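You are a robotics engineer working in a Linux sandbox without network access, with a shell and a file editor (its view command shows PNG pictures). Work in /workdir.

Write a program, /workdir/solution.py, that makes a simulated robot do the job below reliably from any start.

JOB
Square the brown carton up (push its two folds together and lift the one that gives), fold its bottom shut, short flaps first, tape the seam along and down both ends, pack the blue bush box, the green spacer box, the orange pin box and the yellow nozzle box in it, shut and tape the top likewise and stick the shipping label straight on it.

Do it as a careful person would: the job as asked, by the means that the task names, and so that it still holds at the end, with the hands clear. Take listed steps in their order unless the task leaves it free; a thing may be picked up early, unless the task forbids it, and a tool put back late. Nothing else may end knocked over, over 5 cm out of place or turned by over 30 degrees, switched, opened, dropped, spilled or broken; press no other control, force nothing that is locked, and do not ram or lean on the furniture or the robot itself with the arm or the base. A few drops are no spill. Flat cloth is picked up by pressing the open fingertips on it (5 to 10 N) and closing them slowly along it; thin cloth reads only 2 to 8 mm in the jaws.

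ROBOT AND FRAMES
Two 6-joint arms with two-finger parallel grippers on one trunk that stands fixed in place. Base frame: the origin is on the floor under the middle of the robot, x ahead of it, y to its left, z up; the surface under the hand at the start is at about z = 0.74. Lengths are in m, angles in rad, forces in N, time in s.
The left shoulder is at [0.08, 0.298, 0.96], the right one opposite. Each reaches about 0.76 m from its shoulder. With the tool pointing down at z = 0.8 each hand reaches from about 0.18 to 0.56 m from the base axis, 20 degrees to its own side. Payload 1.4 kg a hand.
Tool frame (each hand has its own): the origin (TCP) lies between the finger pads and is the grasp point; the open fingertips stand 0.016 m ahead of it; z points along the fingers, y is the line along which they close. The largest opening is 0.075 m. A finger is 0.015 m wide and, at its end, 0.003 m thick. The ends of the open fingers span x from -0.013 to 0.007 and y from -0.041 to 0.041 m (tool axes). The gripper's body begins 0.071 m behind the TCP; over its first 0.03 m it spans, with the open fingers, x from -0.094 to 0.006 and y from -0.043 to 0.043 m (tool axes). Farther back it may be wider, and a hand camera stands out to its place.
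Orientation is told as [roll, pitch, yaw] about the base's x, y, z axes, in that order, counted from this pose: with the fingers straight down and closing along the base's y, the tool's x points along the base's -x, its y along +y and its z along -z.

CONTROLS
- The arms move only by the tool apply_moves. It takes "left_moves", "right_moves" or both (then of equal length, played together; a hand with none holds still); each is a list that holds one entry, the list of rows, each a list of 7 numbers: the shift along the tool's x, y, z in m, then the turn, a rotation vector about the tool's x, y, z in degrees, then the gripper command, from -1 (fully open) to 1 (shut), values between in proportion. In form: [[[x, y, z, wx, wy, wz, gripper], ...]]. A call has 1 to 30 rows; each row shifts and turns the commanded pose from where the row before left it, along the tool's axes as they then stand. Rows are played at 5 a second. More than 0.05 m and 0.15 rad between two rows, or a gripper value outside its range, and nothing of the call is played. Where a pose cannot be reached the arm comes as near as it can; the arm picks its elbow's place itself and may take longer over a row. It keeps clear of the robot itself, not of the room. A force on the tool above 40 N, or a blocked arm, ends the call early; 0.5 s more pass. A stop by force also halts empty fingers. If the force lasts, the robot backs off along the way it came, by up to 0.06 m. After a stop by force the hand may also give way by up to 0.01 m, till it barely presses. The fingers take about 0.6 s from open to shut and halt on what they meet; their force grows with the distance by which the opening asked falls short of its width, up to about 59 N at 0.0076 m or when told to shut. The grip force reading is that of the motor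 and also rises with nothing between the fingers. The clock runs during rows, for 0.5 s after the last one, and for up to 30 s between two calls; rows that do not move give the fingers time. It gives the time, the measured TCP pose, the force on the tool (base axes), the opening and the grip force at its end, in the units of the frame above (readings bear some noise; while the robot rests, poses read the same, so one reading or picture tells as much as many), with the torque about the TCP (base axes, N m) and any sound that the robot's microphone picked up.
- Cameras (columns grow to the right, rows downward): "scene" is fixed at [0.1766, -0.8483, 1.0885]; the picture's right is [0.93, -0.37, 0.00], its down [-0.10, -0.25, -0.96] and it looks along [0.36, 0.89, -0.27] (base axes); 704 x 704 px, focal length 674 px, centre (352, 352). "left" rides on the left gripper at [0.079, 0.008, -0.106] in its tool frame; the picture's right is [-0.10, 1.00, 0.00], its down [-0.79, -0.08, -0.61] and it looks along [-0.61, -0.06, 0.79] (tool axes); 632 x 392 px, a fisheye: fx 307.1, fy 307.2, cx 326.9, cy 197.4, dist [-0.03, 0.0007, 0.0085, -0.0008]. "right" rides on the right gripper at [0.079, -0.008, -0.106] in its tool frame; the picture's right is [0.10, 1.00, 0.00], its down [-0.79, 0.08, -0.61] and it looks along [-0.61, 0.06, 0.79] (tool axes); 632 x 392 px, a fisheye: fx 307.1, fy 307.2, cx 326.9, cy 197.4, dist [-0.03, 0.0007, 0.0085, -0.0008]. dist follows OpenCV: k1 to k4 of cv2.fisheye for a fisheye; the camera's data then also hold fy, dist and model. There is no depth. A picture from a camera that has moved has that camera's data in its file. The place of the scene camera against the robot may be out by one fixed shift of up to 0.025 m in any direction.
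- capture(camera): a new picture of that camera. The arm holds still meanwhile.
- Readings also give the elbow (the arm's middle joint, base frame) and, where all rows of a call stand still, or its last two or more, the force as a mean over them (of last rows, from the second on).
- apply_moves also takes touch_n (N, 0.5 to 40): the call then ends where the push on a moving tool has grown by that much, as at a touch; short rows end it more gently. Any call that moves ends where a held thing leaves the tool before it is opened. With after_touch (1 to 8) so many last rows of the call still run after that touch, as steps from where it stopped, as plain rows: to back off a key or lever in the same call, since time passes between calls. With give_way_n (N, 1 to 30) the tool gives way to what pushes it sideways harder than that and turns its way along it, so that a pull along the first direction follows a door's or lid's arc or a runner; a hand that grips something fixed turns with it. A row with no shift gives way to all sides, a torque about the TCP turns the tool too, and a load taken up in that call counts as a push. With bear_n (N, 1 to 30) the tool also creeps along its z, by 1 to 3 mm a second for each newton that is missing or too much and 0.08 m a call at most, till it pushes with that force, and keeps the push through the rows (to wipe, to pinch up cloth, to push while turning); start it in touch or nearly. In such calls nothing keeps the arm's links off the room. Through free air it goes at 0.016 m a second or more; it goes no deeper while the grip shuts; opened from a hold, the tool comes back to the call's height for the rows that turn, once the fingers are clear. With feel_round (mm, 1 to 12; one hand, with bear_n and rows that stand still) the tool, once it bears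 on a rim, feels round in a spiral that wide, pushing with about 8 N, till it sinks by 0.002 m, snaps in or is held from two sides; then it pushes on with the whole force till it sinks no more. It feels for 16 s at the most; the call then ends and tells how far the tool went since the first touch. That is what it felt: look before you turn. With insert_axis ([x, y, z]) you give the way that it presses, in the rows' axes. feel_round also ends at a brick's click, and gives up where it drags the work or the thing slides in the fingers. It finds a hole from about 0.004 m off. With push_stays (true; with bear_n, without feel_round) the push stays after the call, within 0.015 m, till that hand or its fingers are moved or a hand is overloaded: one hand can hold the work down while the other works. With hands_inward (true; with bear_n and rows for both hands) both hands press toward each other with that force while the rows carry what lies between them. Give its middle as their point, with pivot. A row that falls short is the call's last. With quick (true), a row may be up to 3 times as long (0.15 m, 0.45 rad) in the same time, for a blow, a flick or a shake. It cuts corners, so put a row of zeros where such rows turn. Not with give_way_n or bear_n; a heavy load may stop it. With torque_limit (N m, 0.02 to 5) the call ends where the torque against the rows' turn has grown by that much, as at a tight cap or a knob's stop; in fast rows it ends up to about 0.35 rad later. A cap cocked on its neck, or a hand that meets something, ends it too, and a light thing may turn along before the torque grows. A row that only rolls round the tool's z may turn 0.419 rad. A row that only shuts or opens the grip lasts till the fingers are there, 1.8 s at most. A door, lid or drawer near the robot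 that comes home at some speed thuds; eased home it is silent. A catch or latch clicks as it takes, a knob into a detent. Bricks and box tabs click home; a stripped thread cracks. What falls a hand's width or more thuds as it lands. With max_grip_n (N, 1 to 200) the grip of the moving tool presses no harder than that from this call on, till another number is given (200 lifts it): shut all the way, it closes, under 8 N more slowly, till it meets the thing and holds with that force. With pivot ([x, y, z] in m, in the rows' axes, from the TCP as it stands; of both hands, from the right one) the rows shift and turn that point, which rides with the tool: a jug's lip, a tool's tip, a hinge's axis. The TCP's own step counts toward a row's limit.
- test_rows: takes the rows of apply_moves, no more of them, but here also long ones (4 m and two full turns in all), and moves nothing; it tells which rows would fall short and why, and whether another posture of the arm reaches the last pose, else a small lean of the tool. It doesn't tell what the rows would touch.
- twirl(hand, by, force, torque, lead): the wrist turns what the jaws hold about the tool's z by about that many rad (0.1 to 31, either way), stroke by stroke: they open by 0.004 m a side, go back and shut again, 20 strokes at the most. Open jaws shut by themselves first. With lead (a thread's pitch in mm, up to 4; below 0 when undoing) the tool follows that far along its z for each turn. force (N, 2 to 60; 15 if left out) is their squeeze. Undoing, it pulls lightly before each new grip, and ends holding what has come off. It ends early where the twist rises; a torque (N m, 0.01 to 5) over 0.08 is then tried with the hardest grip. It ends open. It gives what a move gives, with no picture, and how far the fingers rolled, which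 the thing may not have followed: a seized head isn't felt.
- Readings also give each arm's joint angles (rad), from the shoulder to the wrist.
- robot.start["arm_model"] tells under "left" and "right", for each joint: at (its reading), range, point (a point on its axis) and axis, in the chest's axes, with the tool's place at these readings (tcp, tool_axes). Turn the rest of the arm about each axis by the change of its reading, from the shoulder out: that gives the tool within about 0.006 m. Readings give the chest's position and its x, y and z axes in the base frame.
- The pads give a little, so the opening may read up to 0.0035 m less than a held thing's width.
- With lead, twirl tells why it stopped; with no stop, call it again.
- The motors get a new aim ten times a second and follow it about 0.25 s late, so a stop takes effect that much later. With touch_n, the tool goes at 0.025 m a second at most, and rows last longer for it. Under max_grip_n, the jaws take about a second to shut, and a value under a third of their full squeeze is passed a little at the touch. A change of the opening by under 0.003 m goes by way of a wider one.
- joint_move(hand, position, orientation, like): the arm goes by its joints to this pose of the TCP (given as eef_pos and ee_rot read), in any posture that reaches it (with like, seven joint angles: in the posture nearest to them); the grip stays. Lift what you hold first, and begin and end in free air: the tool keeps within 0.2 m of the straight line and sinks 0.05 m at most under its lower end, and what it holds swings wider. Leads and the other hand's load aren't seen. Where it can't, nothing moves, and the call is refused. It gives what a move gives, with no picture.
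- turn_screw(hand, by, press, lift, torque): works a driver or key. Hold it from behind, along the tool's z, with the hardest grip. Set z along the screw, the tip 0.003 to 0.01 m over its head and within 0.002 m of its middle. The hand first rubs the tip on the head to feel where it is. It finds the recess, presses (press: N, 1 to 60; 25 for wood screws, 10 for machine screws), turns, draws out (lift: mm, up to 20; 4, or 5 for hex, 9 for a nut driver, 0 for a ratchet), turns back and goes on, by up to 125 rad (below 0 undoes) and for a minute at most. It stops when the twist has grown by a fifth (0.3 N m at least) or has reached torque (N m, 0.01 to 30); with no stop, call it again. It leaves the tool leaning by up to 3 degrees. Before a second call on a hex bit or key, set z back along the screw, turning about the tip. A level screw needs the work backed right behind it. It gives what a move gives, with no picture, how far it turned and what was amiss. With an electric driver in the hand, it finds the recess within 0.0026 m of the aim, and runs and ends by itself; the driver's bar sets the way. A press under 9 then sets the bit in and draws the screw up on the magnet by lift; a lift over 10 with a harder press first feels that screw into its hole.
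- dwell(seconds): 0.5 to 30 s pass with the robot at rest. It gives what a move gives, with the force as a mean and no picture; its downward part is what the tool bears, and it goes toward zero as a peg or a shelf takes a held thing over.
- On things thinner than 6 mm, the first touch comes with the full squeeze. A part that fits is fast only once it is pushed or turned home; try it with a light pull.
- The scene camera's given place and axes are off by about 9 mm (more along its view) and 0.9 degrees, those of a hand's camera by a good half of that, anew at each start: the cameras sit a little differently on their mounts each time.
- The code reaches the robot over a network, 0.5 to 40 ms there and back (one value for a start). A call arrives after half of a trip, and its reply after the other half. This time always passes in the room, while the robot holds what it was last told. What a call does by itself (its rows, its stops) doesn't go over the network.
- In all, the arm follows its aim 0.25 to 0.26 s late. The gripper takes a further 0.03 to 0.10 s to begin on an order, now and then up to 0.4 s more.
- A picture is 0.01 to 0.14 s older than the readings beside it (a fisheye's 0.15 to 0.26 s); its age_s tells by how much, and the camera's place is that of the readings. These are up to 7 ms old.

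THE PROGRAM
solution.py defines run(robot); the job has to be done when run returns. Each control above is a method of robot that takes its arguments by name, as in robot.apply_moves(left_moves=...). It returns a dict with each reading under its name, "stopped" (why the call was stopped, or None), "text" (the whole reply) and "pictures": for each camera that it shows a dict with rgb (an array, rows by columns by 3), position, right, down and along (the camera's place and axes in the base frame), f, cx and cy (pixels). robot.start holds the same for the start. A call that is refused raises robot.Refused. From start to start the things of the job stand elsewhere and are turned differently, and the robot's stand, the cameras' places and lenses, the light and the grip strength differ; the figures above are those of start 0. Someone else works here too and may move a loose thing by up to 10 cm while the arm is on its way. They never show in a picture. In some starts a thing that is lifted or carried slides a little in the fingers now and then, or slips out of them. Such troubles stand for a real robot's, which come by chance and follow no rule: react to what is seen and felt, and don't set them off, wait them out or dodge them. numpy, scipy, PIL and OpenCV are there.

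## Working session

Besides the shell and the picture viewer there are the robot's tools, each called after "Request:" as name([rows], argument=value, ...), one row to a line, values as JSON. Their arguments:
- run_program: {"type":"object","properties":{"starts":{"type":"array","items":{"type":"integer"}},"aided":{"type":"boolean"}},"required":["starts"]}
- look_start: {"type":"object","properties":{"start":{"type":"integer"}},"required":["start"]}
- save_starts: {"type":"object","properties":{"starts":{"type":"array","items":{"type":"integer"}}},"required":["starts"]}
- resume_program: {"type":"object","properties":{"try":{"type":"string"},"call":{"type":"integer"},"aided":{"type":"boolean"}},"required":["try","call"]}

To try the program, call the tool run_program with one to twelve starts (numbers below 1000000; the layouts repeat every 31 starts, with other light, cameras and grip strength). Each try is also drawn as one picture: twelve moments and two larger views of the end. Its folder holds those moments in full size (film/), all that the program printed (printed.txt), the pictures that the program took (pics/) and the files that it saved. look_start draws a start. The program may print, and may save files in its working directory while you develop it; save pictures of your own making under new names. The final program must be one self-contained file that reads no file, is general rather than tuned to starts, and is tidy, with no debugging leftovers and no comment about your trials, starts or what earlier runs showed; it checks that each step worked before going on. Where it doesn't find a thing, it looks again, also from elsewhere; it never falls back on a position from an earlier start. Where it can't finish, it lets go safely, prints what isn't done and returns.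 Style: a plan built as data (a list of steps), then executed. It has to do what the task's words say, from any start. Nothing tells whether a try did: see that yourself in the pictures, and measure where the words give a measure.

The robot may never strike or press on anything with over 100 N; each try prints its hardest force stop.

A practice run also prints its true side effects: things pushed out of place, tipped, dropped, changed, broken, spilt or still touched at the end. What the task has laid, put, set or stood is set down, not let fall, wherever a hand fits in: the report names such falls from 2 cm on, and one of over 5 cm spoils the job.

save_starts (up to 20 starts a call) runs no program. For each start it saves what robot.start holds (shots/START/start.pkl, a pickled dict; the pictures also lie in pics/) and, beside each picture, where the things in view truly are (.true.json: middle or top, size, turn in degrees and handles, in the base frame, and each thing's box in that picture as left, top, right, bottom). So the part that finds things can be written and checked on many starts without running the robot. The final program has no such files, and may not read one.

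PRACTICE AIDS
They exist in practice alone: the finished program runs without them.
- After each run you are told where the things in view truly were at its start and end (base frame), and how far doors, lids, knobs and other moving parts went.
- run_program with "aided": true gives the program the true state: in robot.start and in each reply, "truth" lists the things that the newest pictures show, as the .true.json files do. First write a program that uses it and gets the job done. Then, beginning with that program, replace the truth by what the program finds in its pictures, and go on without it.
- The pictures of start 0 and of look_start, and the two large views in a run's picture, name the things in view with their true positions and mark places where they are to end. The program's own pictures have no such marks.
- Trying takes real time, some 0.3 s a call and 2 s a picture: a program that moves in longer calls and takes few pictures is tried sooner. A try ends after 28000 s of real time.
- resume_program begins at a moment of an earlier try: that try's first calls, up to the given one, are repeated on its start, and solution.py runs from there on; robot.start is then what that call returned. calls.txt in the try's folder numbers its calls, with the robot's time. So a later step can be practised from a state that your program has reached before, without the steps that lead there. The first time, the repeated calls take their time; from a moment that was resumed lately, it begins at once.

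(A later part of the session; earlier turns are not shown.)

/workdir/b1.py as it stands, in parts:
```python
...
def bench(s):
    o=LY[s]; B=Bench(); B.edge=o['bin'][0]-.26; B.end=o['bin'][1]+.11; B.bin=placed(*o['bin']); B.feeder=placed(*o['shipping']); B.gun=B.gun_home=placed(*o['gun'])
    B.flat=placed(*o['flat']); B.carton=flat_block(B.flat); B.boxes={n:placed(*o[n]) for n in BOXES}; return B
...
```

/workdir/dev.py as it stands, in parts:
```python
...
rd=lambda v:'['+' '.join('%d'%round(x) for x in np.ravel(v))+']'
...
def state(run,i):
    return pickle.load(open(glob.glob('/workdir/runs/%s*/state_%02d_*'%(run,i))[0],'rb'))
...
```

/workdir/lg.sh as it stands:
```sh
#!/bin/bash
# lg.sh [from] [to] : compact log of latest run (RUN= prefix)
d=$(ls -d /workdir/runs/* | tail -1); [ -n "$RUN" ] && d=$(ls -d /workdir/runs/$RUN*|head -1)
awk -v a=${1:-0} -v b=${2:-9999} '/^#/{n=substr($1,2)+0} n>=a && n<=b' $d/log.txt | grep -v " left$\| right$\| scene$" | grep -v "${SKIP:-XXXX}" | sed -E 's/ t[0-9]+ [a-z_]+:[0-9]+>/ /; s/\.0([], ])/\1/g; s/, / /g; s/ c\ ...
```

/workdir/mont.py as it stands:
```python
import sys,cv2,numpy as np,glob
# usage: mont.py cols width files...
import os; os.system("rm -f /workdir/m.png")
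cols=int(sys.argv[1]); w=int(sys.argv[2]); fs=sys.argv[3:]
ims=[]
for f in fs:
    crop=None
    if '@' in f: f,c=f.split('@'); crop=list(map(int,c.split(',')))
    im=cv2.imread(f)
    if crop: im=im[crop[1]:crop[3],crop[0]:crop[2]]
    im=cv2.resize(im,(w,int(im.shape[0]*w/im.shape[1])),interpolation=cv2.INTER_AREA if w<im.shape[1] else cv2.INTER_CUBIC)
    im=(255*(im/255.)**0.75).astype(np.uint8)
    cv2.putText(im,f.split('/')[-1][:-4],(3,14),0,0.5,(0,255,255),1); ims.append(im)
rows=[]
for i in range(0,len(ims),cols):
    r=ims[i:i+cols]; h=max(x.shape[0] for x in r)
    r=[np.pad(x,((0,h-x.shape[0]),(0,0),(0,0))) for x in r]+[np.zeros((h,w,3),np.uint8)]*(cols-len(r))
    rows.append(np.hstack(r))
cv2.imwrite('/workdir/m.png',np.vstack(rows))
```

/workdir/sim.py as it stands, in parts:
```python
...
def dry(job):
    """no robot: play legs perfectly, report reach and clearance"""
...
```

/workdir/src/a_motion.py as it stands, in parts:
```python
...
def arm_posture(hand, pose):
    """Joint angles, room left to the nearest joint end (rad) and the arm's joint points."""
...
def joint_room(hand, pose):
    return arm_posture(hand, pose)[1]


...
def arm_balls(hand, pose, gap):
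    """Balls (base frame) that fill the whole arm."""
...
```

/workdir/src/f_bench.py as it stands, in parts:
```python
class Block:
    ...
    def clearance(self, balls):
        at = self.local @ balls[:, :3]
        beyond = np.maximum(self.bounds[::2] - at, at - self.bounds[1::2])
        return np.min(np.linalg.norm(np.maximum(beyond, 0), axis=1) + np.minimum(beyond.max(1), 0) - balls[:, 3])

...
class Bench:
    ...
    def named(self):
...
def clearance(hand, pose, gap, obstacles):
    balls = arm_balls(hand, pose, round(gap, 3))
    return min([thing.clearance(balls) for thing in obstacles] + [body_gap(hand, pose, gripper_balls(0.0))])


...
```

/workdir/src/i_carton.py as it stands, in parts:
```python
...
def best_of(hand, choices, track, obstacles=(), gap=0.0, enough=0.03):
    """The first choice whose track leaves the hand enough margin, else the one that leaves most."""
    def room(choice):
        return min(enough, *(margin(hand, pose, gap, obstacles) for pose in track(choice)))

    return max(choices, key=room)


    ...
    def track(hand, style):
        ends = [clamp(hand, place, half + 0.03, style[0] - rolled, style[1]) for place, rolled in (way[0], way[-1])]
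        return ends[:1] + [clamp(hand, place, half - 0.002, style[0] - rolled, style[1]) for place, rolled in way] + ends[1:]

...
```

Request:
run_program(starts=[3,4,13,22,26,17], aided=true)

```text
start 3: the program ran to its end; ended at 382 s after 225 calls; force stops 1, the hardest at 40 N; side effects: pk carton back bottom is still touched; picture: runs/071_start3/film.png
truly, at the start (base frame, m): brown carton middle [0.5, -0.045, 0.742], turned -90.0 degrees; blue bush box middle [0.539, 0.154, 0.759], turned 175.0 degrees; brown carton inside top [0.455, -0.045, 0.828], turned -90.0 degrees; green spacer box middle [0.392, 0.314, 0.757], turned -42.0 degrees; orange pin box middle [0.714, 0.098, 0.755], turned 75.0 degrees; yellow nozzle box middle [0.558, 0.26, 0.758], turned -22.0 degrees; shipping label middle [0.67, 0.205, 0.815], turned -90.0 degrees; brown carton front bottom flap middle [0.406, -0.045, 0.742], turned to 0.0 degrees (shut 90.0, open 0.0); brown carton left bottom flap middle [0.41, -0.01, 0.749], turned to 0.0 degrees (shut 90.0, open 0.0); brown carton back bottom flap middle [0.406, -0.215, 0.752], turned to 0.0 degrees (shut 90.0, open 0.0); brown carton right bottom flap middle [0.41, -0.25, 0.745], turned to -0.0 degrees (shut 90.0, open 0.0); brown carton left wall middle [0.5, -0.01, 0.749], turned to 2.0 degrees (shut 90.0, open 0.0); brown carton back wall middle [0.5, -0.215, 0.752], turned to 178.0 degrees (shut 90.0, open 0.0); brown carton right wall middle [0.5, -0.25, 0.745], turned to 2.0 degrees (shut 90.0, open 0.0); brown carton left top flap middle [0.59, -0.01, 0.749], turned to 0.0 degrees (shut 90.0, open 0.0); brown carton front top flap middle [0.594, -0.045, 0.742], turned to 0.0 degrees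 (shut 90.0, open 0.0)
truly, at the end (base frame, m): brown carton middle [0.375, 0.086, 0.935], turned -52.0 degrees; blue bush box middle [0.541, 0.156, 0.759], turned 177.0 degrees; orange pin box middle [0.714, 0.098, 0.755], turned 75.0 degrees; shipping label middle [0.67, 0.205, 0.815], turned -90.0 degrees; brown carton left bottom flap middle [0.401, 0.203, 0.936], turned to 101.3 degrees (shut 90.0, open 0.0); brown carton back bottom flap middle [0.534, 0.201, 0.951], turned to 0.1 degrees (shut 90.0, open 0.0); brown carton left wall middle [0.364, 0.228, 0.9], turned to 87.7 degrees (shut 90.0, open 0.0); brown carton front bottom flap middle [0.404, 0.108, 1.021], turned to -1.2 degrees (shut 90.0, open 0.0); brown carton back wall middle [0.504, 0.178, 0.865], turned to 92.3 degrees (shut 90.0, open 0.0); brown carton right bottom flap middle [0.52, 0.08, 0.97], turned to 45.7 degrees (shut 90.0, open 0.0); brown carton left top flap middle [0.336, 0.206, 0.817], turned to -0.8 degrees (shut 90.0, open 0.0); brown carton right wall middle [0.514, 0.036, 0.9], turned to 87.7 degrees (shut 90.0, open 0.0); brown carton back top flap middle [0.474, 0.154, 0.779], turned to 1.2 degrees (shut 90.0, open 0.0); brown carton front top flap middle [0.348, 0.065, 0.847], turned to 5.9 degrees (shut 90.0, open 0.0); brown carton right top flap middle [0.485, 0.014, 0.818], turned to 1.1 degrees (shut 90.0, open 0.0); label feeder middle [0.696, 0.205, 0.777], turned -90.0 degrees
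truly, parts that move: brown carton front bottom flap turns from 90 (shut) to 0 (open) degrees: 0 at the start, -2.9 to 1.4 on the way, -1.2 at the end; brown carton left bottom flap turns from 90 (shut) to 0 (open) degrees: 0 at the start, 0 to 169.9 on the way, 101.3 at the end; brown carton back bottom flap turns from 90 (shut) to 0 (open) degrees: 0 at the start, -0.9 to 15.1 on the way, 0.1 at the end; brown carton right bottom flap turns from 90 (shut) to 0 (open) degrees: -0 at the start, -0 to 96.9 on the way, 45.7 at the end; brown carton left wall turns from 90 (shut) to 0 (open) degrees: 2 at the start, 2 to 127.4 on the way, 87.7 at the end; brown carton back wall turns from 90 (shut) to 0 (open) degrees: 178 at the start, 52.6 to 178 on the way, 92.3 at the end; brown carton right wall turns from 90 (shut) to 0 (open) degrees: 2 at the start, 2 to 127.4 on the way, 87.7 at the end; brown carton left top flap turns from 90 (shut) to 0 (open) degrees: 0 at the start, -1.5 to 0 on the way, -0.8 at the end
0#21 1#22 2#47 3#64 4#85   NOTE #122 t211 fold_flaps:123>fold_long_flaps:109 stopped in row 3 (right hand): the force on the tool passed its limit at 40 N (the readings are from after the stop); the commande
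5#132 FAILED 6 #225 the carton does not stand as it should

start 4: the program ran to its end; ended at 184 s after 87 calls; force stops 0; side effects: none; picture: runs/071_start4/film.png
truly, at the start (base frame, m): brown carton middle [0.457, -0.218, 0.742], turned -89.0 degrees; blue bush box middle [0.305, -0.02, 0.759], turned 168.0 degrees; brown carton inside top [0.413, -0.219, 0.828], turned -89.0 degrees; green spacer box middle [0.352, 0.167, 0.757], turned -174.0 degrees; orange pin box middle [0.481, 0.016, 0.755], turned 68.0 degrees; yellow nozzle box middle [0.494, 0.125, 0.758], turned 55.0 degrees; shipping label middle [0.612, 0.031, 0.815], turned -120.0 degrees; brown carton front bottom flap middle [0.363, -0.22, 0.742], turned to 0.0 degrees (shut 90.0, open 0.0); brown carton left bottom flap middle [0.367, -0.185, 0.749], turned to 0.0 degrees (shut 90.0, open 0.0); brown carton back bottom flap middle [0.367, -0.39, 0.752], turned to 0.0 degrees (shut 90.0, open 0.0); brown carton left wall middle [0.457, -0.183, 0.749], turned to 2.0 degrees (shut 90.0, open 0.0); brown carton back wall middle [0.46, -0.388, 0.752], turned to 178.0 degrees (shut 90.0, open 0.0); brown carton right bottom flap middle [0.371, -0.425, 0.745], turned to -0.0 degrees (shut 90.0, open 0.0); brown carton right wall middle [0.461, -0.424, 0.745], turned to 2.0 degrees (shut 90.0, open 0.0); brown carton front top flap middle [0.551, -0.217, 0.742], turned to 0.0 degrees (shut 90.0, open 0.0); brown carton left top flap middle [0.547, -0.182, 0.749], turned to 0.0 degrees (shut 90.0, open 0.0)
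truly, at the end (base frame, m): brown carton middle [0.406, -0.082, 0.742], turned -82.0 degrees; blue bush box middle [0.312, 0.335, 0.759], turned -150.0 degrees; green spacer box middle [0.352, 0.167, 0.757], turned -174.0 degrees; orange pin box middle [0.362, 0.087, 0.755], turned 89.0 degrees; yellow nozzle box middle [0.494, 0.125, 0.758], turned 55.0 degrees; shipping label middle [0.612, 0.031, 0.815], turned -120.0 degrees; brown carton back bottom flap middle [0.322, -0.163, 0.901], turned to 0.0 degrees (shut 90.0, open 0.0); brown carton back wall middle [0.415, -0.15, 0.901], turned to 114.1 degrees (shut 90.0, open 0.0); brown carton left bottom flap middle [0.305, -0.008, 0.822], turned to 0.0 degrees (shut 90.0, open 0.0); brown carton right bottom flap middle [0.338, -0.248, 0.821], turned to 0.7 degrees (shut 90.0, open 0.0); brown carton left wall middle [0.394, 0.004, 0.822], turned to 65.9 degrees (shut 90.0, open 0.0); brown carton right wall middle [0.427, -0.237, 0.821], turned to 65.9 degrees (shut 90.0, open 0.0); brown carton back top flap middle [0.508, -0.138, 0.901], turned to 0.0 degrees (shut 90.0, open 0.0); brown carton right top flap middle [0.516, -0.224, 0.82], turned to -0.0 degrees (shut 90.0, open 0.0); brown carton left top flap middle [0.483, 0.017, 0.822], turned to -0.3 degrees (shut 90.0, open 0.0); brown carton front bottom flap middle [0.313, -0.095, 0.742], turned to 0.4 degrees (shut 90.0, open 0.0)
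truly, parts that move: brown carton front bottom flap turns from 90 (shut) to 0 (open) degrees: 0 at the start, 0 to 0.5 on the way, 0.4 at the end; brown carton left bottom flap turns from 90 (shut) to 0 (open) degrees: 0 at the start, 0 to 0 on the way, 0 at the end; brown carton back bottom flap turns from 90 (shut) to 0 (open) degrees: 0 at the start, 0 to 0 on the way, 0 at the end; brown carton left wall turns from 90 (shut) to 0 (open) degrees: 2 at the start, 2 to 128.3 on the way, 65.9 at the end; brown carton back wall turns from 90 (shut) to 0 (open) degrees: 178 at the start, 51.7 to 178 on the way, 114.1 at the end; brown carton right bottom flap turns from 90 (shut) to 0 (open) degrees: -0 at the start, -0 to 0.7 on the way, 0.7 at the end; brown carton right wall turns from 90 (shut) to 0 (open) degrees: 2 at the start, 2 to 128.3 on the way, 65.9 at the end; brown carton front top flap turns from 90 (shut) to 0 (open) degrees: 0 at the start, 0 to 1.1 on the way, 1.1 at the end
0#21 1#42 2#67 FAILED 3 #87 the carton does not stand as it should

start 13: the program ran to its end; ended at 182 s after 87 calls; force stops 0; side effects: none; picture: runs/071_start13/film.png
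truly, at the start (base frame, m): brown carton middle [0.36, -0.191, 0.742], turned -68.0 degrees; blue bush box middle [0.354, 0.023, 0.759], turned 170.0 degrees; brown carton inside top [0.319, -0.208, 0.828], turned -68.0 degrees; green spacer box middle [0.275, 0.168, 0.757], turned -145.0 degrees; orange pin box middle [0.631, -0.095, 0.755], turned 76.0 degrees; yellow nozzle box middle [0.376, 0.14, 0.758], turned 77.0 degrees; shipping label middle [0.504, 0.081, 0.815], turned -73.0 degrees; brown carton front bottom flap middle [0.273, -0.227, 0.742], turned to 0.0 degrees (shut 90.0, open 0.0); brown carton left bottom flap middle [0.264, -0.193, 0.749], turned to 0.0 degrees (shut 90.0, open 0.0); brown carton left wall middle [0.347, -0.159, 0.749], turned to 2.0 degrees (shut 90.0, open 0.0); brown carton back bottom flap middle [0.338, -0.384, 0.752], turned to 0.0 degrees (shut 90.0, open 0.0); brown carton back wall middle [0.425, -0.348, 0.752], turned to 178.0 degrees (shut 90.0, open 0.0); brown carton right bottom flap middle [0.355, -0.415, 0.745], turned to -0.0 degrees (shut 90.0, open 0.0); brown carton right wall middle [0.438, -0.381, 0.745], turned to 2.0 degrees (shut 90.0, open 0.0); brown carton front top flap middle [0.447, -0.156, 0.742], turned to 0.0 degrees (shut 90.0, open 0.0); brown carton left top flap middle [0.43, -0.125, 0.749], turned to 0.0 degrees (shut 90.0, open 0.0)
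truly, at the end (base frame, m): brown carton middle [0.392, -0.291, 0.742], turned -102.0 degrees; blue bush box middle [0.264, 0.335, 0.759], turned -150.0 degrees; green spacer box middle [0.275, 0.168, 0.757], turned -145.0 degrees; orange pin box middle [0.402, 0.062, 0.755], turned 88.0 degrees; yellow nozzle box middle [0.376, 0.14, 0.758], turned 77.0 degrees; shipping label middle [0.504, 0.081, 0.815], turned -73.0 degrees; brown carton back bottom flap middle [0.297, -0.286, 0.915], turned to 0.0 degrees (shut 90.0, open 0.0); brown carton back wall middle [0.389, -0.305, 0.915], turned to 94.6 degrees (shut 90.0, open 0.0); brown carton left bottom flap middle [0.327, -0.16, 0.829], turned to -0.6 degrees (shut 90.0, open 0.0); brown carton right bottom flap middle [0.278, -0.399, 0.828], turned to 0.8 degrees (shut 90.0, open 0.0); brown carton left wall middle [0.415, -0.179, 0.829], turned to 85.4 degrees (shut 90.0, open 0.0); brown carton back top flap middle [0.481, -0.324, 0.915], turned to 0.0 degrees (shut 90.0, open 0.0); brown carton right wall middle [0.366, -0.417, 0.828], turned to 85.4 degrees (shut 90.0, open 0.0); brown carton front bottom flap middle [0.3, -0.273, 0.742], turned to 0.9 degrees (shut 90.0, open 0.0); brown carton left top flap middle [0.503, -0.198, 0.828], turned to 1.3 degrees (shut 90.0, open 0.0); label feeder middle [0.529, 0.088, 0.777], turned -73.0 degrees
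truly, parts that move: brown carton front bottom flap turns from 90 (shut) to 0 (open) degrees: 0 at the start, 0 to 1 on the way, 0.9 at the end; brown carton left bottom flap turns from 90 (shut) to 0 (open) degrees: 0 at the start, -0.6 to 0 on the way, -0.6 at the end; brown carton left wall turns from 90 (shut) to 0 (open) degrees: 2 at the start, 2 to 128.6 on the way, 85.4 at the end; brown carton back bottom flap turns from 90 (shut) to 0 (open) degrees: 0 at the start, 0 to 0 on the way, 0 at the end; brown carton back wall turns from 90 (shut) to 0 (open) degrees: 178 at the start, 51.4 to 178 on the way, 94.6 at the end; brown carton right bottom flap turns from 90 (shut) to 0 (open) degrees: -0 at the start, -0 to 0.9 on the way, 0.8 at the end; brown carton right wall turns from 90 (shut) to 0 (open) degrees: 2 at the start, 2 to 128.6 on the way, 85.4 at the end; brown carton front top flap turns from 90 (shut) to 0 (open) degrees: 0 at the start, 0 to 0.3 on the way, 0.3 at the end
0#21 1#42 2#67 FAILED 3 #87 the carton does not stand as it should

start 22: the program ran to its end; ended at 532 s after 295 calls; force stops 0; side effects: none; picture: runs/071_start22/film.png
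truly, at the start (base frame, m): blue bush box middle [0.431, 0.242, 0.759], turned 151.0 degrees; brown carton inside top [0.432, -0.206, 0.828], turned -79.0 degrees; green spacer box middle [0.573, 0.008, 0.757], turned 175.0 degrees; orange pin box middle [0.557, 0.134, 0.755], turned 170.0 degrees; yellow nozzle box middle [0.737, -0.049, 0.758], turned 84.0 degrees; shipping label middle [0.726, 0.076, 0.815], turned -96.0 degrees; brown carton left bottom flap middle [0.381, -0.18, 0.749], turned to 0.0 degrees (shut 90.0, open 0.0); brown carton front bottom flap middle [0.384, -0.215, 0.742], turned to 0.0 degrees (shut 90.0, open 0.0); brown carton left wall middle [0.469, -0.163, 0.749], turned to 2.0 degrees (shut 90.0, open 0.0); brown carton back bottom flap middle [0.415, -0.382, 0.752], turned to 0.0 degrees (shut 90.0, open 0.0); brown carton right bottom flap middle [0.426, -0.416, 0.745], turned to -0.0 degrees (shut 90.0, open 0.0); brown carton back wall middle [0.508, -0.365, 0.752], turned to 178.0 degrees (shut 90.0, open 0.0); brown carton left top flap middle [0.558, -0.146, 0.749], turned to 0.0 degrees (shut 90.0, open 0.0); brown carton front top flap middle [0.568, -0.18, 0.742], turned to 0.0 degrees (shut 90.0, open 0.0); brown carton right wall middle [0.514, -0.399, 0.745], turned to 2.0 degrees (shut 90.0, open 0.0); brown carton back top flap middle [0.6, -0.347, 0.752], turned to 0.0 degrees (shut 90.0, open 0.0)
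truly, at the end (base frame, m): brown carton middle [0.466, -0.141, 0.876], turned -21.0 degrees; blue bush box middle [0.431, 0.242, 0.759], turned 151.0 degrees; brown carton inside top [0.497, -0.059, 0.921], turned -21.0 degrees; green spacer box middle [0.397, 0.322, 0.757], turned -65.0 degrees; orange pin box middle [0.431, 0.159, 0.755], turned 114.0 degrees; yellow nozzle box middle [0.532, 0.128, 0.758], turned 88.0 degrees; shipping label middle [0.726, 0.076, 0.815], turned -96.0 degrees; brown carton left wall middle [0.383, -0.016, 0.876], turned to 89.9 degrees (shut 90.0, open 0.0); brown carton left bottom flap middle [0.423, -0.031, 0.916], turned to 99.7 degrees (shut 90.0, open 0.0); brown carton front bottom flap middle [0.481, -0.1, 0.927], turned to 90.2 degrees (shut 90.0, open 0.0); brown carton back bottom flap middle [0.512, -0.019, 0.927], turned to 90.2 degrees (shut 90.0, open 0.0); brown carton left top flap middle [0.383, -0.016, 0.787], turned to 0.0 degrees (shut 90.0, open 0.0); brown carton back wall middle [0.528, 0.022, 0.876], turned to 90.1 degrees (shut 90.0, open 0.0); brown carton front top flap middle [0.466, -0.14, 0.783], turned to 1.4 degrees (shut 90.0, open 0.0); brown carton right wall middle [0.611, -0.103, 0.876], turned to 89.9 degrees (shut 90.0, open 0.0); brown carton back top flap middle [0.528, 0.023, 0.783], turned to -1.2 degrees (shut 90.0, open 0.0)
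truly, parts that move: brown carton left bottom flap turns from 90 (shut) to 0 (open) degrees: 0 at the start, -0.7 to 168.3 on the way, 99.7 at the end; brown carton front bottom flap turns from 90 (shut) to 0 (open) degrees: 0 at the start, -1.6 to 90.3 on the way, 90.2 at the end; brown carton left wall turns from 90 (shut) to 0 (open) degrees: 2 at the start, 2 to 128.7 on the way, 89.9 at the end; brown carton back bottom flap turns from 90 (shut) to 0 (open) degrees: 0 at the start, 0 to 90.3 on the way, 90.2 at the end; brown carton right bottom flap turns from 90 (shut) to 0 (open) degrees: -0 at the start, -0 to 97.2 on the way, 90 at the end; brown carton back wall turns from 90 (shut) to 0 (open) degrees: 178 at the start, 51.3 to 178 on the way, 90.1 at the end; brown carton left top flap turns from 90 (shut) to 0 (open) degrees: 0 at the start, 0 to 0 on the way, 0 at the end; brown carton front top flap turns from 90 (shut) to 0 (open) degrees: 0 at the start, -1.7 to 10.8 on the way, 1.4 at the end
0#27 1#74 2#99 3#115 4#126 5#187 6#269 FAILED 7 #295 the carton does not stand on its end

start 26: the program ran to its end; ended at 494 s after 290 calls; force stops 0; side effects: none; picture: runs/071_start26/film.png
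truly, at the start (base frame, m): brown carton middle [0.48, -0.205, 0.742], turned -75.0 degrees; blue bush box middle [0.457, 0.002, 0.759], turned 176.0 degrees; brown carton inside top [0.437, -0.217, 0.828], turned -75.0 degrees; green spacer box middle [0.43, 0.169, 0.757], turned -56.0 degrees; orange pin box middle [0.633, -0.02, 0.755], turned 93.0 degrees; yellow nozzle box middle [0.604, 0.108, 0.758], turned 130.0 degrees; shipping label middle [0.746, 0.049, 0.815], turned -97.0 degrees; brown carton left bottom flap middle [0.384, -0.194, 0.749], turned to 0.0 degrees (shut 90.0, open 0.0); brown carton front bottom flap middle [0.389, -0.229, 0.742], turned to 0.0 degrees (shut 90.0, open 0.0); brown carton left wall middle [0.471, -0.171, 0.749], turned to 2.0 degrees (shut 90.0, open 0.0); brown carton back bottom flap middle [0.433, -0.394, 0.752], turned to 0.0 degrees (shut 90.0, open 0.0); brown carton left top flap middle [0.558, -0.148, 0.749], turned to 0.0 degrees (shut 90.0, open 0.0); brown carton front top flap middle [0.57, -0.181, 0.742], turned to 0.0 degrees (shut 90.0, open 0.0); brown carton back wall middle [0.524, -0.369, 0.752], turned to 178.0 degrees (shut 90.0, open 0.0); brown carton right bottom flap middle [0.446, -0.426, 0.745], turned to -0.0 degrees (shut 90.0, open 0.0); brown carton right wall middle [0.533, -0.403, 0.745], turned to 2.0 degrees (shut 90.0, open 0.0)
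truly, at the end (base frame, m): brown carton middle [0.462, -0.133, 0.876], turned -20.0 degrees; blue bush box middle [0.418, 0.335, 0.759], turned -90.0 degrees; brown carton inside top [0.492, -0.052, 0.921], turned -20.0 degrees; green spacer box middle [0.43, 0.169, 0.757], turned -56.0 degrees; orange pin box middle [0.419, 0.261, 0.755], turned 89.0 degrees; yellow nozzle box middle [0.508, 0.124, 0.758], turned 90.0 degrees; shipping label middle [0.746, 0.049, 0.815], turned -97.0 degrees; brown carton left wall middle [0.377, -0.009, 0.876], turned to 90.7 degrees (shut 90.0, open 0.0); brown carton left bottom flap middle [0.417, -0.023, 0.917], turned to 98.1 degrees (shut 90.0, open 0.0); brown carton front bottom flap middle [0.477, -0.093, 0.927], turned to 90.2 degrees (shut 90.0, open 0.0); brown carton back bottom flap middle [0.505, -0.01, 0.927], turned to 90.2 degrees (shut 90.0, open 0.0); brown carton back wall middle [0.52, 0.03, 0.876], turned to 89.3 degrees (shut 90.0, open 0.0); brown carton left top flap middle [0.377, -0.009, 0.787], turned to 0.0 degrees (shut 90.0, open 0.0); brown carton front top flap middle [0.462, -0.133, 0.783], turned to 1.1 degrees (shut 90.0, open 0.0); brown carton right wall middle [0.605, -0.094, 0.876], turned to 90.7 degrees (shut 90.0, open 0.0); brown carton back top flap middle [0.52, 0.03, 0.783], turned to 0.0 degrees (shut 90.0, open 0.0)
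truly, parts that move: brown carton left bottom flap turns from 90 (shut) to 0 (open) degrees: 0 at the start, -0.3 to 165.4 on the way, 98.1 at the end; brown carton front bottom flap turns from 90 (shut) to 0 (open) degrees: 0 at the start, -1 to 90.3 on the way, 90.2 at the end; brown carton left wall turns from 90 (shut) to 0 (open) degrees: 2 at the start, 2 to 129.2 on the way, 90.7 at the end; brown carton back bottom flap turns from 90 (shut) to 0 (open) degrees: 0 at the start, -0.8 to 90.3 on the way, 90.2 at the end; brown carton left top flap turns from 90 (shut) to 0 (open) degrees: 0 at the start, 0 to 0 on the way, 0 at the end; brown carton front top flap turns from 90 (shut) to 0 (open) degrees: 0 at the start, -0.8 to 9.5 on the way, 1.1 at the end; brown carton back wall turns from 90 (shut) to 0 (open) degrees: 178 at the start, 50.8 to 178 on the way, 89.3 at the end; brown carton right bottom flap turns from 90 (shut) to 0 (open) degrees: -0 at the start, -0 to 97.8 on the way, 90 at the end
0#21 1#58 2#83 3#100 4#121 5#182 6#264 FAILED 7 #290 the carton does not stand on its end

start 17: the program ran to its end; ended at 220 s after 102 calls; force stops 0; side effects: none; picture: runs/071_start17/film.png
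truly, at the start (base frame, m): brown carton middle [0.448, -0.19, 0.742], turned -62.0 degrees; blue bush box middle [0.32, 0.007, 0.759], turned -47.0 degrees; brown carton inside top [0.409, -0.211, 0.828], turned -62.0 degrees; green spacer box middle [0.341, 0.112, 0.757], turned -100.0 degrees; orange pin box middle [0.432, 0.05, 0.755], turned -172.0 degrees; yellow nozzle box middle [0.633, -0.106, 0.758], turned 93.0 degrees; shipping label middle [0.55, 0.047, 0.815], turned -77.0 degrees; brown carton left bottom flap middle [0.352, -0.202, 0.749], turned to 0.0 degrees (shut 90.0, open 0.0); brown carton front bottom flap middle [0.365, -0.235, 0.742], turned to 0.0 degrees (shut 90.0, open 0.0); notes bin middle [0.47, 0.265, 0.802], turned -90.0 degrees; brown carton left wall middle [0.431, -0.159, 0.749], turned to 2.0 degrees (shut 90.0, open 0.0); brown carton back bottom flap middle [0.446, -0.384, 0.752], turned to 0.0 degrees (shut 90.0, open 0.0); brown carton right bottom flap middle [0.466, -0.414, 0.745], turned to -0.0 degrees (shut 90.0, open 0.0); brown carton back wall middle [0.528, -0.34, 0.752], turned to 178.0 degrees (shut 90.0, open 0.0); brown carton left top flap middle [0.511, -0.117, 0.749], turned to 0.0 degrees (shut 90.0, open 0.0); brown carton right wall middle [0.545, -0.371, 0.745], turned to 2.0 degrees (shut 90.0, open 0.0)
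truly, at the end (base frame, m): brown carton middle [0.427, -0.115, 0.742], turned -103.0 degrees; blue bush box middle [0.267, 0.332, 0.759], turned 29.0 degrees; green spacer box middle [0.341, 0.112, 0.757], turned -100.0 degrees; orange pin box middle [0.261, 0.231, 0.755], turned -151.0 degrees; yellow nozzle box middle [0.442, 0.11, 0.758], turned 114.0 degrees; shipping label middle [0.55, 0.047, 0.815], turned -77.0 degrees; brown carton left bottom flap middle [0.354, -0.026, 0.813], turned to 0.0 degrees (shut 90.0, open 0.0); brown carton back bottom flap middle [0.313, -0.194, 0.881], turned to 0.0 degrees (shut 90.0, open 0.0); brown carton back wall middle [0.405, -0.214, 0.881], turned to 127.0 degrees (shut 90.0, open 0.0); brown carton left wall middle [0.442, -0.046, 0.813], turned to 53.0 degrees (shut 90.0, open 0.0); brown carton right bottom flap middle [0.301, -0.263, 0.81], turned to 0.0 degrees (shut 90.0, open 0.0); brown carton front bottom flap middle [0.335, -0.094, 0.743], turned to 1.0 degrees (shut 90.0, open 0.0); brown carton right wall middle [0.389, -0.283, 0.81], turned to 53.0 degrees (shut 90.0, open 0.0); brown carton back top flap middle [0.496, -0.235, 0.881], turned to 0.0 degrees (shut 90.0, open 0.0); brown carton left top flap middle [0.529, -0.067, 0.811], turned to 3.0 degrees (shut 90.0, open 0.0); brown carton right top flap middle [0.477, -0.303, 0.81], turned to -0.3 degrees (shut 90.0, open 0.0)
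truly, parts that move: brown carton left bottom flap turns from 90 (shut) to 0 (open) degrees: 0 at the start, 0 to 0 on the way, 0 at the end; brown carton front bottom flap turns from 90 (shut) to 0 (open) degrees: 0 at the start, 0 to 1 on the way, 1 at the end; brown carton left wall turns from 90 (shut) to 0 (open) degrees: 2 at the start, 2 to 128.4 on the way, 53 at the end; brown carton back bottom flap turns from 90 (shut) to 0 (open) degrees: 0 at the start, 0 to 0 on the way, 0 at the end; brown carton right bottom flap turns from 90 (shut) to 0 (open) degrees: -0 at the start, -0 to -0 on the way, 0 at the end; brown carton back wall turns from 90 (shut) to 0 (open) degrees: 178 at the start, 51.6 to 178 on the way, 127 at the end; brown carton left top flap turns from 90 (shut) to 0 (open) degrees: 0 at the start, 0 to 3.7 on the way, 3 at the end; brown carton right wall turns from 90 (shut) to 0 (open) degrees: 2 at the start, 2 to 128.4 on the way, 53 at the end
0#21 1#56 2#81 FAILED 3 #102 the carton does not stand as it should
```

```bash
cd /workdir; for x in "13 57 76" "4 57 76" "17 76 90" "22 269 281"; do set -- $x; echo "-- $1"; RUN=071_start$1 SKIP="a0.[0-4]" W=150 ./lg.sh $2 $3; done; echo -- ok; RUN=069_start2 W=150 ./lg.sh 66 76; cat runs/071_start13/calls.txt | sed -n 72,76p | cut -c1-300
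```

```text
-- 13
#57 :117 |l [406 -107 776] F[6 5 7] w1.8 |r [330 -440 899] F[-1 -10 5] w32.4 c[381 -222 742] t0 in[337 -211 828] y-104 rw=49
#58 :131 |l [417 -48 899] F[5 -3 0] w1.8 |r [354 -337 941] F[1 -2 11] w31.3 c[381 -222 742] t0 in[337 -211 828] y-104 rw=91
#59 :78 |l [273 327 1018] F[2 0 2] w1.8 c[381 -222 742] t0 in[337 -211 828] y-104 rw=91
#60 :136 |r [368 -263 907] F[1 2 1] w32 c[371 -251 742] t0 in[327 -240 828] y-104 rw=129
#61 :136 |r [338 -413 982] F[-1 2 -1] w32 c[371 -251 742] t0 in[327 -240 828] y-104 rw=85
#62 :78 |l [402 24 992] F[-4 1 -1] w1.8 c[371 -251 742] t0 in[327 -240 828] y-104 rw=85
#63 :78 |r [253 -252 1057] F[1 0 1] w32 c[371 -251 742] t0 in[327 -240 828] y-104 rw=85
   fit card [373 -257] [-14 5 1 -1 -1 0 -1 -1 -2 -0] a0.89 n543
#67 t132 :3 c[371 -251 742] t0 rw=85
== 3 stand it bottom up
#68 :78 |l [368 -67 878] F[0 2 3] w49.7 c[371 -251 742] t0 
#69 :78 |l [389 -93 856] F[-2 1 2] w49.7 c[371 -251 742] t0 
#70 :78 |r [323 -420 859] F[0 2 2] w50 c[371 -251 742] t0 rw=85
   fit card [375 -260] [-14 5 0 -1 -0 0 -0 0 -2 1] a0.91 n353
#74 :181 |l [448 -53 925] F[0 22 13] w49 |r [398 -319 925] F[-7 -13 12] w49.7 rw=106
#75 :181 |l [453 -30 891] F[0 0 0] w49.7 |r [393 -354 891] F[-2 2 1] w50 rw=123
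#76 :78 |l [403 43 991] F[-2 0 -2] w49.7 rw=123
-- 4
#57 :117 |l [389 -7 766] F[-1 9 6] w2.1 |r [401 -359 891] F[1 -14 9] w32.7 c[394 -134 742] t0 in[349 -136 828] y-89 rw=47
#58 :131 |l [386 50 892] F[0 0 -2] w2.4 |r [398 -246 935] F[1 -2 10] w31.5 c[394 -134 742] t0 in[349 -135 828] y-89 rw=92
#59 :78 |l [273 325 1012] F[1 0 0] w2.4 c[394 -134 742] t0 in[349 -135 828] y-89 rw=92
#60 :136 |r [393 -171 901] F[0 1 0] w32.1 c[391 -158 742] t0 in[347 -158 828] y-89 rw=128
#61 :136 |r [400 -326 977] F[-2 2 -1] w32.1 c[391 -158 742] t0 in[347 -158 828] y-89 rw=85
#62 :78 |l [430 66 988] F[-5 1 -2] w2.4 c[391 -158 742] t0 in[347 -158 828] y-89 rw=85
#63 :78 |r [309 -179 1059] F[-1 0 -2] w32.1 c[391 -158 742] t0 in[347 -158 828] y-89 rw=85
   fit card [398 -160] [1 5 0 -1 -1 1 -0 -1 -0 0] a0.89 n473
#67 t129 :3 c[391 -158 742] t0 rw=85
== 3 stand it bottom up
#68 :78 |l [318 60 890] F[0 1 -3] w2.4 c[391 -158 742] t0 rw=85
#69 :78 |l [377 3 850] F[-1 1 3] w49.8 c[391 -158 742] t0 rw=85
#70 :78 |r [392 -328 848] F[0 -2 0] w50.1 c[391 -158 742] t0 rw=85
   fit card [399 -165] [2 5 1 -0 -1 -0 -1 -0 -2 0] a0.93 n317
#74 :181 |l [448 -18 924] F[-6 1 1] w49.8 |r [394 -269 918] F[-1 0 1] w50.1 c[367 -91 832] t43 in[394 -87 926] y-81 rw=53
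#75 :181 |l [458 20 888] F[-4 1 0] w49.8 |r [386 -302 886] F[-2 0 1] w50.1 c[406 -82 742] t0 rw=65
#76 :78 |l [408 70 988] F[4 0 1] w49.8 c[406 -82 742] t0 rw=65
-- 17
#76 :78 |l [403 18 990] F[2 -2 1] w2.1 c[376 -254 742] t0 in[332 -244 828] y-104 rw=85
#77 :78 |r [254 -252 1058] F[-2 0 -2] w32.2 c[376 -254 742] t0 in[332 -244 828] y-104 rw=85
   fit card [377 -259] [-13 5 -1 -1 0 1 -1 -1 -3 0] a0.90 n536
#81 t170 :3 c[376 -254 742] t0 rw=85
== 3 stand it bottom up
#82 :78 |l [367 -74 888] F[-1 2 3] w49.7 c[376 -254 742] t0 
#83 :78 |l [389 -102 867] F[1 0 -4] w49.7 c[376 -254 742] t0 
#84 :78 |r [324 -427 888] F[0 -1 1] w50.2 c[376 -254 742] t0 rw=85
#85 :78 |r [326 -421 855] F[1 2 2] w50.2 c[376 -254 742] t0 rw=85
   fit card [374 -264] [-13 6 -0 0 -1 -0 -1 -0 -2 1] a0.93 n361
#89 :181 |l [443 -71 909] F[3 10 6] w49.4 |r [394 -324 914] F[-7 -18 12] w49.7 c[426 -115 742] t0 in[383 -105 829] y-103 ltf=4 rw=62
#90 :181 |l [449 -41 891] F[1 -1 0] w49.7 |r [388 -349 900] F[0 -4 5] w49.9 c[427 -114 742] t0 in[383 -104 828] y-103 ltf=4 rw=54
-- 22
#269 t463 :3 in[485 -57 921] y-23 lbf=100 rw=90
== 7 turn the carton over
#270 :78 |l [512 62 900] F[-4 2 14] w49.8 in[485 -57 921] y-23 lbf=100 rw=90
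#271 :78 |r [390 -194 935] F[3 -1 -1] w74.9 in[485 -57 921] y-23 lbf=100 rw=90
#272 :78 |r [432 -166 881] F[-2 -1 4] w49.8 in[485 -57 921] y-23 lbf=100 rw=90
   fit card [485 -49] [-21 1 90 89 90 89 -0 -1 -1 1] a0.88 n349
#276 :181 |l [535 28 902] F[1 12 8] w49.3 |r [459 -148 877] F[-8 -11 1] w49.8 in[498 -58 921] y-21 rw=90
#277 :181 |l [539 52 878] F[3 -2 4] w49.8 |r [450 -172 864] F[-1 0 0] w49.8 in[497 -59 921] y-21 rw=90
#278 :78 |l [492 76 950] F[-2 1 2] w49.8 in[497 -59 921] y-21 rw=90
#279 :78 |l [499 71 898] F[-3 2 19] w49.8 in[497 -59 921] y-21 rw=90
#280 :78 |r [419 -158 870] F[-1 -1 2] w49.8 in[497 -59 921] y-21 rw=90
-- ok
   fit card [383 -56] [3 5 -1 -0 -4 1 -1 -1 -0 -0] a0.88 n476
#67 t123 :23 c[382 -52 742] t0 rw=85
== 3 stand it bottom up
#68 :75 |l [340 159 929] F[-2 2 2] w50.2 c[382 -52 742] t0 rw=85
#69 :75 |l [365 112 858] F[0 2 2] w50.2 c[382 -52 742] t0 rw=85
#70 :75 |r [387 -226 859] F[-2 0 3] w49.7 c[382 -52 742] t0 rw=85
#71 :75 |r [384 -223 847] F[-1 0 1] w49.7 c[382 -52 742] t0 rw=85
   fit card [383 -59] [3 5 1 -1 1 0 -2 0 -5 -0] a0.92 n383
#75 :181 |l [449 50 906] F[-3 11 1] w50.2 |r [390 -218 909] F[-2 -11 0] w49.7 c[310 -66 887] t85 in[391 -81 939] y-101 rw=90
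#76 :181 |l [459 76 880] F[5 1 -3] w50.2 |r [385 -247 886] F[-1 2 2] w49.7 rw=90
72 147.7 s capture
73 147.8 s capture
74 154.6 s apply_moves
75 156.2 s apply_moves
76 163.1 s apply_moves
```

```bash
cd /workdir; ls runs/071_start{13,4,17,22}/film; python3 mont.py 3 560 runs/071_start13/o073_scene.png@0,100,704,600 runs/071_start4/o073_scene.png@0,100,704,600 runs/071_start22/o275_scene.png@0,100,704,600 runs/071_start13/o072_right.png runs/071_start22/o273_left.png runs/069_start2/o074_scene.png@0,100,704,600
```

```text
runs/071_start13/film:
00_0s.png
01_22s.png
02_38s.png
03_61s.png
04_85s.png
05_97s.png
06_102s.png
07_121s.png
08_140s.png
09_156s.png
10_174s.png
11_182s.png

runs/071_start17/film:
00_0s.png
01_22s.png
02_38s.png
03_65s.png
04_86s.png
05_106s.png
06_122s.png
07_139s.png
08_168s.png
09_186s.png
10_213s.png
11_220s.png

runs/071_start22/film:
00_0s.png
01_23s.png
02_75s.png
03_108s.png
04_159s.png
05_188s.png
06_241s.png
07_286s.png
08_367s.png
09_426s.png
10_521s.png
11_532s.png

runs/071_start4/film:
00_0s.png
01_22s.png
02_46s.png
03_69s.png
04_87s.png
05_92s.png
06_98s.png
07_117s.png
08_136s.png
09_154s.png
10_173s.png
11_184s.png
```

View /workdir/m.png

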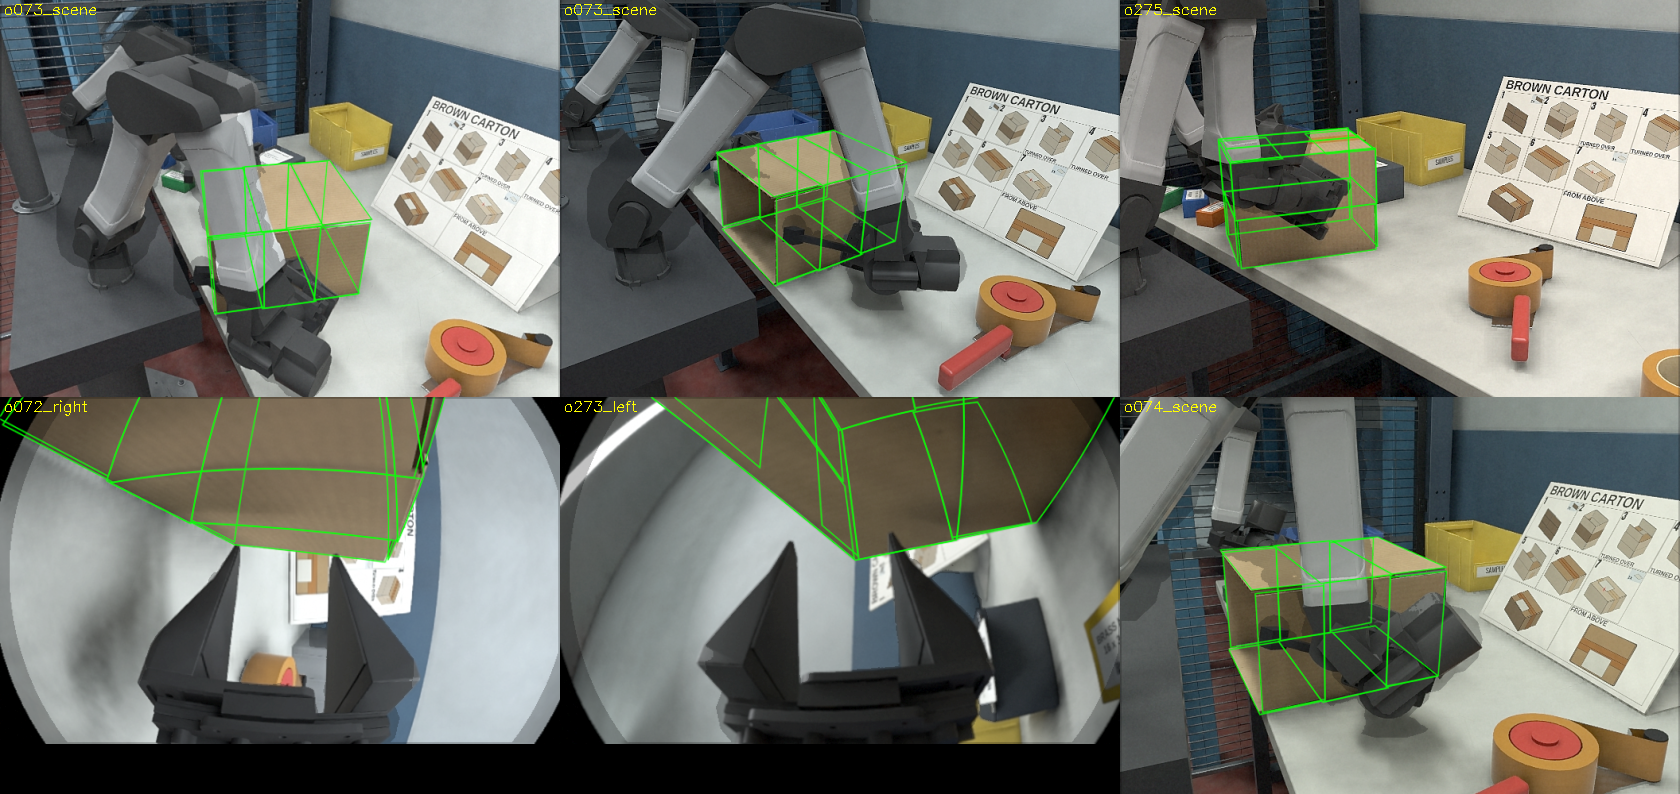

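```bash
cd /workdir; cat > t5.py <<'E'
from sim import *
def spy(hand, choices, track, obstacles=(), gap=0.0, enough=0.03):
    c=best_of(hand,choices,track,obstacles,gap,enough); tr=track(c)
    print('  ',hand,c,'room',' '.join('%.2f'%joint_room(hand,p) for p in tr),{n:round(1000*x) for n,t in J.bench.named().items() if t and n!='carton' and (x:=min(t.clearance(arm_balls(hand,p,gap)) for p in tr))<.015}, 'q',rd(np.degrees(arm_posture(hand,tr[1])[0][3:])),rd(np.degrees(arm_posture(hand,tr[-2])[0][3:])))
    return c
dev.best_of=spy
for r,i in (('069_start2',3),('069_start1',3),('071_start3',3),('071_start22',3),('071_start13',3),('071_start4',3),('071_start17',3),('069_start2',7),('071_start22',7),('071_start26',7)):
    J=dry(state(r,i)[0]); print(r,i); dev.find_lying=lambda *a:True; J.travel=lambda *a:None; J.arms.play=lambda *a,**k:None
    dev.locate_carton=lambda *a:None
    try: PLAN[i][1](J)
    except Failed: pass
E
python3 t5.py
```

```text
069_start2 3
   left (60, 68) room 0.16 0.09 0.17 0.23 0.21 0.25 0.32 0.34 0.07 0.12 -0.05 {'label': 9} q [-83 34 102] [81 22 89]
   right (70, 60) room 0.18 0.26 0.26 0.33 0.39 0.44 0.48 0.50 0.47 0.51 0.40 {} q [-58 17 73] [57 31 84]
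069_start1 3
   left (70, 60) room 0.40 0.33 0.39 0.44 0.42 0.40 0.39 0.39 0.29 0.36 0.21 {} q [-69 32 92] [68 29 96]
   right (60, 60) room 0.28 0.30 0.28 0.40 0.44 0.47 0.50 0.40 0.20 0.27 0.16 {} q [-65 23 80] [72 34 80]
071_start3 3
   left (70, 68) room 0.42 0.39 0.39 0.33 0.29 0.28 0.28 0.31 0.32 0.33 0.16 {} q [-65 30 96] [67 21 98]
   right (70, 60) room 0.16 0.23 0.23 0.30 0.38 0.44 0.49 0.46 0.28 0.35 0.22 {} q [-55 15 68] [68 33 77]
071_start22 3
   left (90, 60) room 0.01 0.05 0.10 0.38 0.30 0.27 0.29 0.35 0.31 0.35 0.23 {} q [-85 52 90] [61 30 93]
   right (70, 52) room 0.21 0.26 0.26 0.38 0.48 0.56 0.60 0.39 0.21 0.28 0.18 {} q [-32 17 61] [72 39 86]
071_start13 3
   left (80, 45) room 0.13 0.18 0.23 0.28 0.19 0.13 0.10 0.10 0.13 0.13 0.22 {} q [-78 74 95] [57 44 111]
   right (70, 45) room 0.21 0.22 0.22 0.39 0.54 0.65 0.44 0.26 0.09 0.17 0.09 {} q [-6 14 29] [79 52 72]
071_start4 3
   left (70, 45) room 0.02 0.08 0.17 0.16 0.10 0.08 0.12 0.18 0.13 0.21 0.14 {} q [-83 82 102] [76 43 102]
   right (70, 52) room 0.18 0.20 0.20 0.34 0.46 0.56 0.52 0.36 0.24 0.31 0.21 {} q [-11 13 39] [70 42 76]
071_start17 3
   left (80, 45) room 0.14 0.19 0.24 0.28 0.19 0.13 0.09 0.10 0.13 0.13 0.22 {} q [-77 74 95] [57 44 111]
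   right (70, 45) room 0.21 0.22 0.22 0.39 0.54 0.64 0.44 0.25 0.09 0.16 0.08 {} q [-7 15 30] [79 52 72]
069_start2 7
   left (90, 60) room 0.28 0.27 0.30 0.39 0.42 0.44 0.46 0.48 0.47 0.49 0.35 {} q [-73 23 90] [59 30 87]
   right (50, 68) room 0.15 0.07 0.14 0.16 0.12 0.11 0.12 0.17 0.24 0.24 0.35 {} q [-84 32 105] [44 19 104]
   left (80, 52) room 0.30 0.27 0.31 0.50 0.51 0.52 0.53 0.54 0.29 0.33 0.20 {} q [-73 38 90] [69 38 87]
   right (50, 52) room 0.07 0.08 0.08 0.21 0.20 0.18 0.19 0.21 0.25 0.25 0.42 {'gun': 11} q [-71 49 102] [44 33 103]
071_start22 7
   left (100, 52) room -0.01 0.00 0.03 0.42 0.44 0.47 0.52 0.44 -0.08 -0.05 -0.24 {'bin': -38} q [-88 26 95] [86 37 73]
   right (60, 45) room 0.24 0.19 0.19 0.08 -0.01 -0.08 -0.11 -0.11 -0.08 -0.08 0.05 {} q [-69 76 107] [47 38 123]
   left (90, 45) room 0.16 0.13 0.17 0.55 0.58 0.62 0.67 0.50 -0.11 -0.09 -0.26 {'bin': -33} q [-80 33 90] [90 46 75]
   right (50, 45) room 0.15 0.09 0.09 -0.02 -0.10 -0.16 -0.19 -0.18 -0.14 -0.14 0.01 {} q [-59 75 113] [41 34 126]
071_start26 7
   left (100, 45) room -0.09 -0.09 -0.06 0.42 0.56 0.62 0.66 0.66 0.03 0.07 -0.09 {'bin': -32} q [-93 39 92] [75 44 77]
   right (50, 45) room 0.24 0.18 0.18 0.08 0.01 -0.04 -0.07 -0.07 -0.04 -0.04 0.09 {} q [-51 66 108] [61 34 120]
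   left (90, 45) room 0.16 0.13 0.17 0.55 0.58 0.62 0.67 0.50 -0.11 -0.09 -0.26 {'bin': -33} q [-80 33 90] [90 46 75]
   right (50, 45) room 0.15 0.09 0.09 -0.02 -0.10 -0.16 -0.19 -0.18 -0.14 -0.14 0.01 {} q [-59 75 113] [41 34 126]
```

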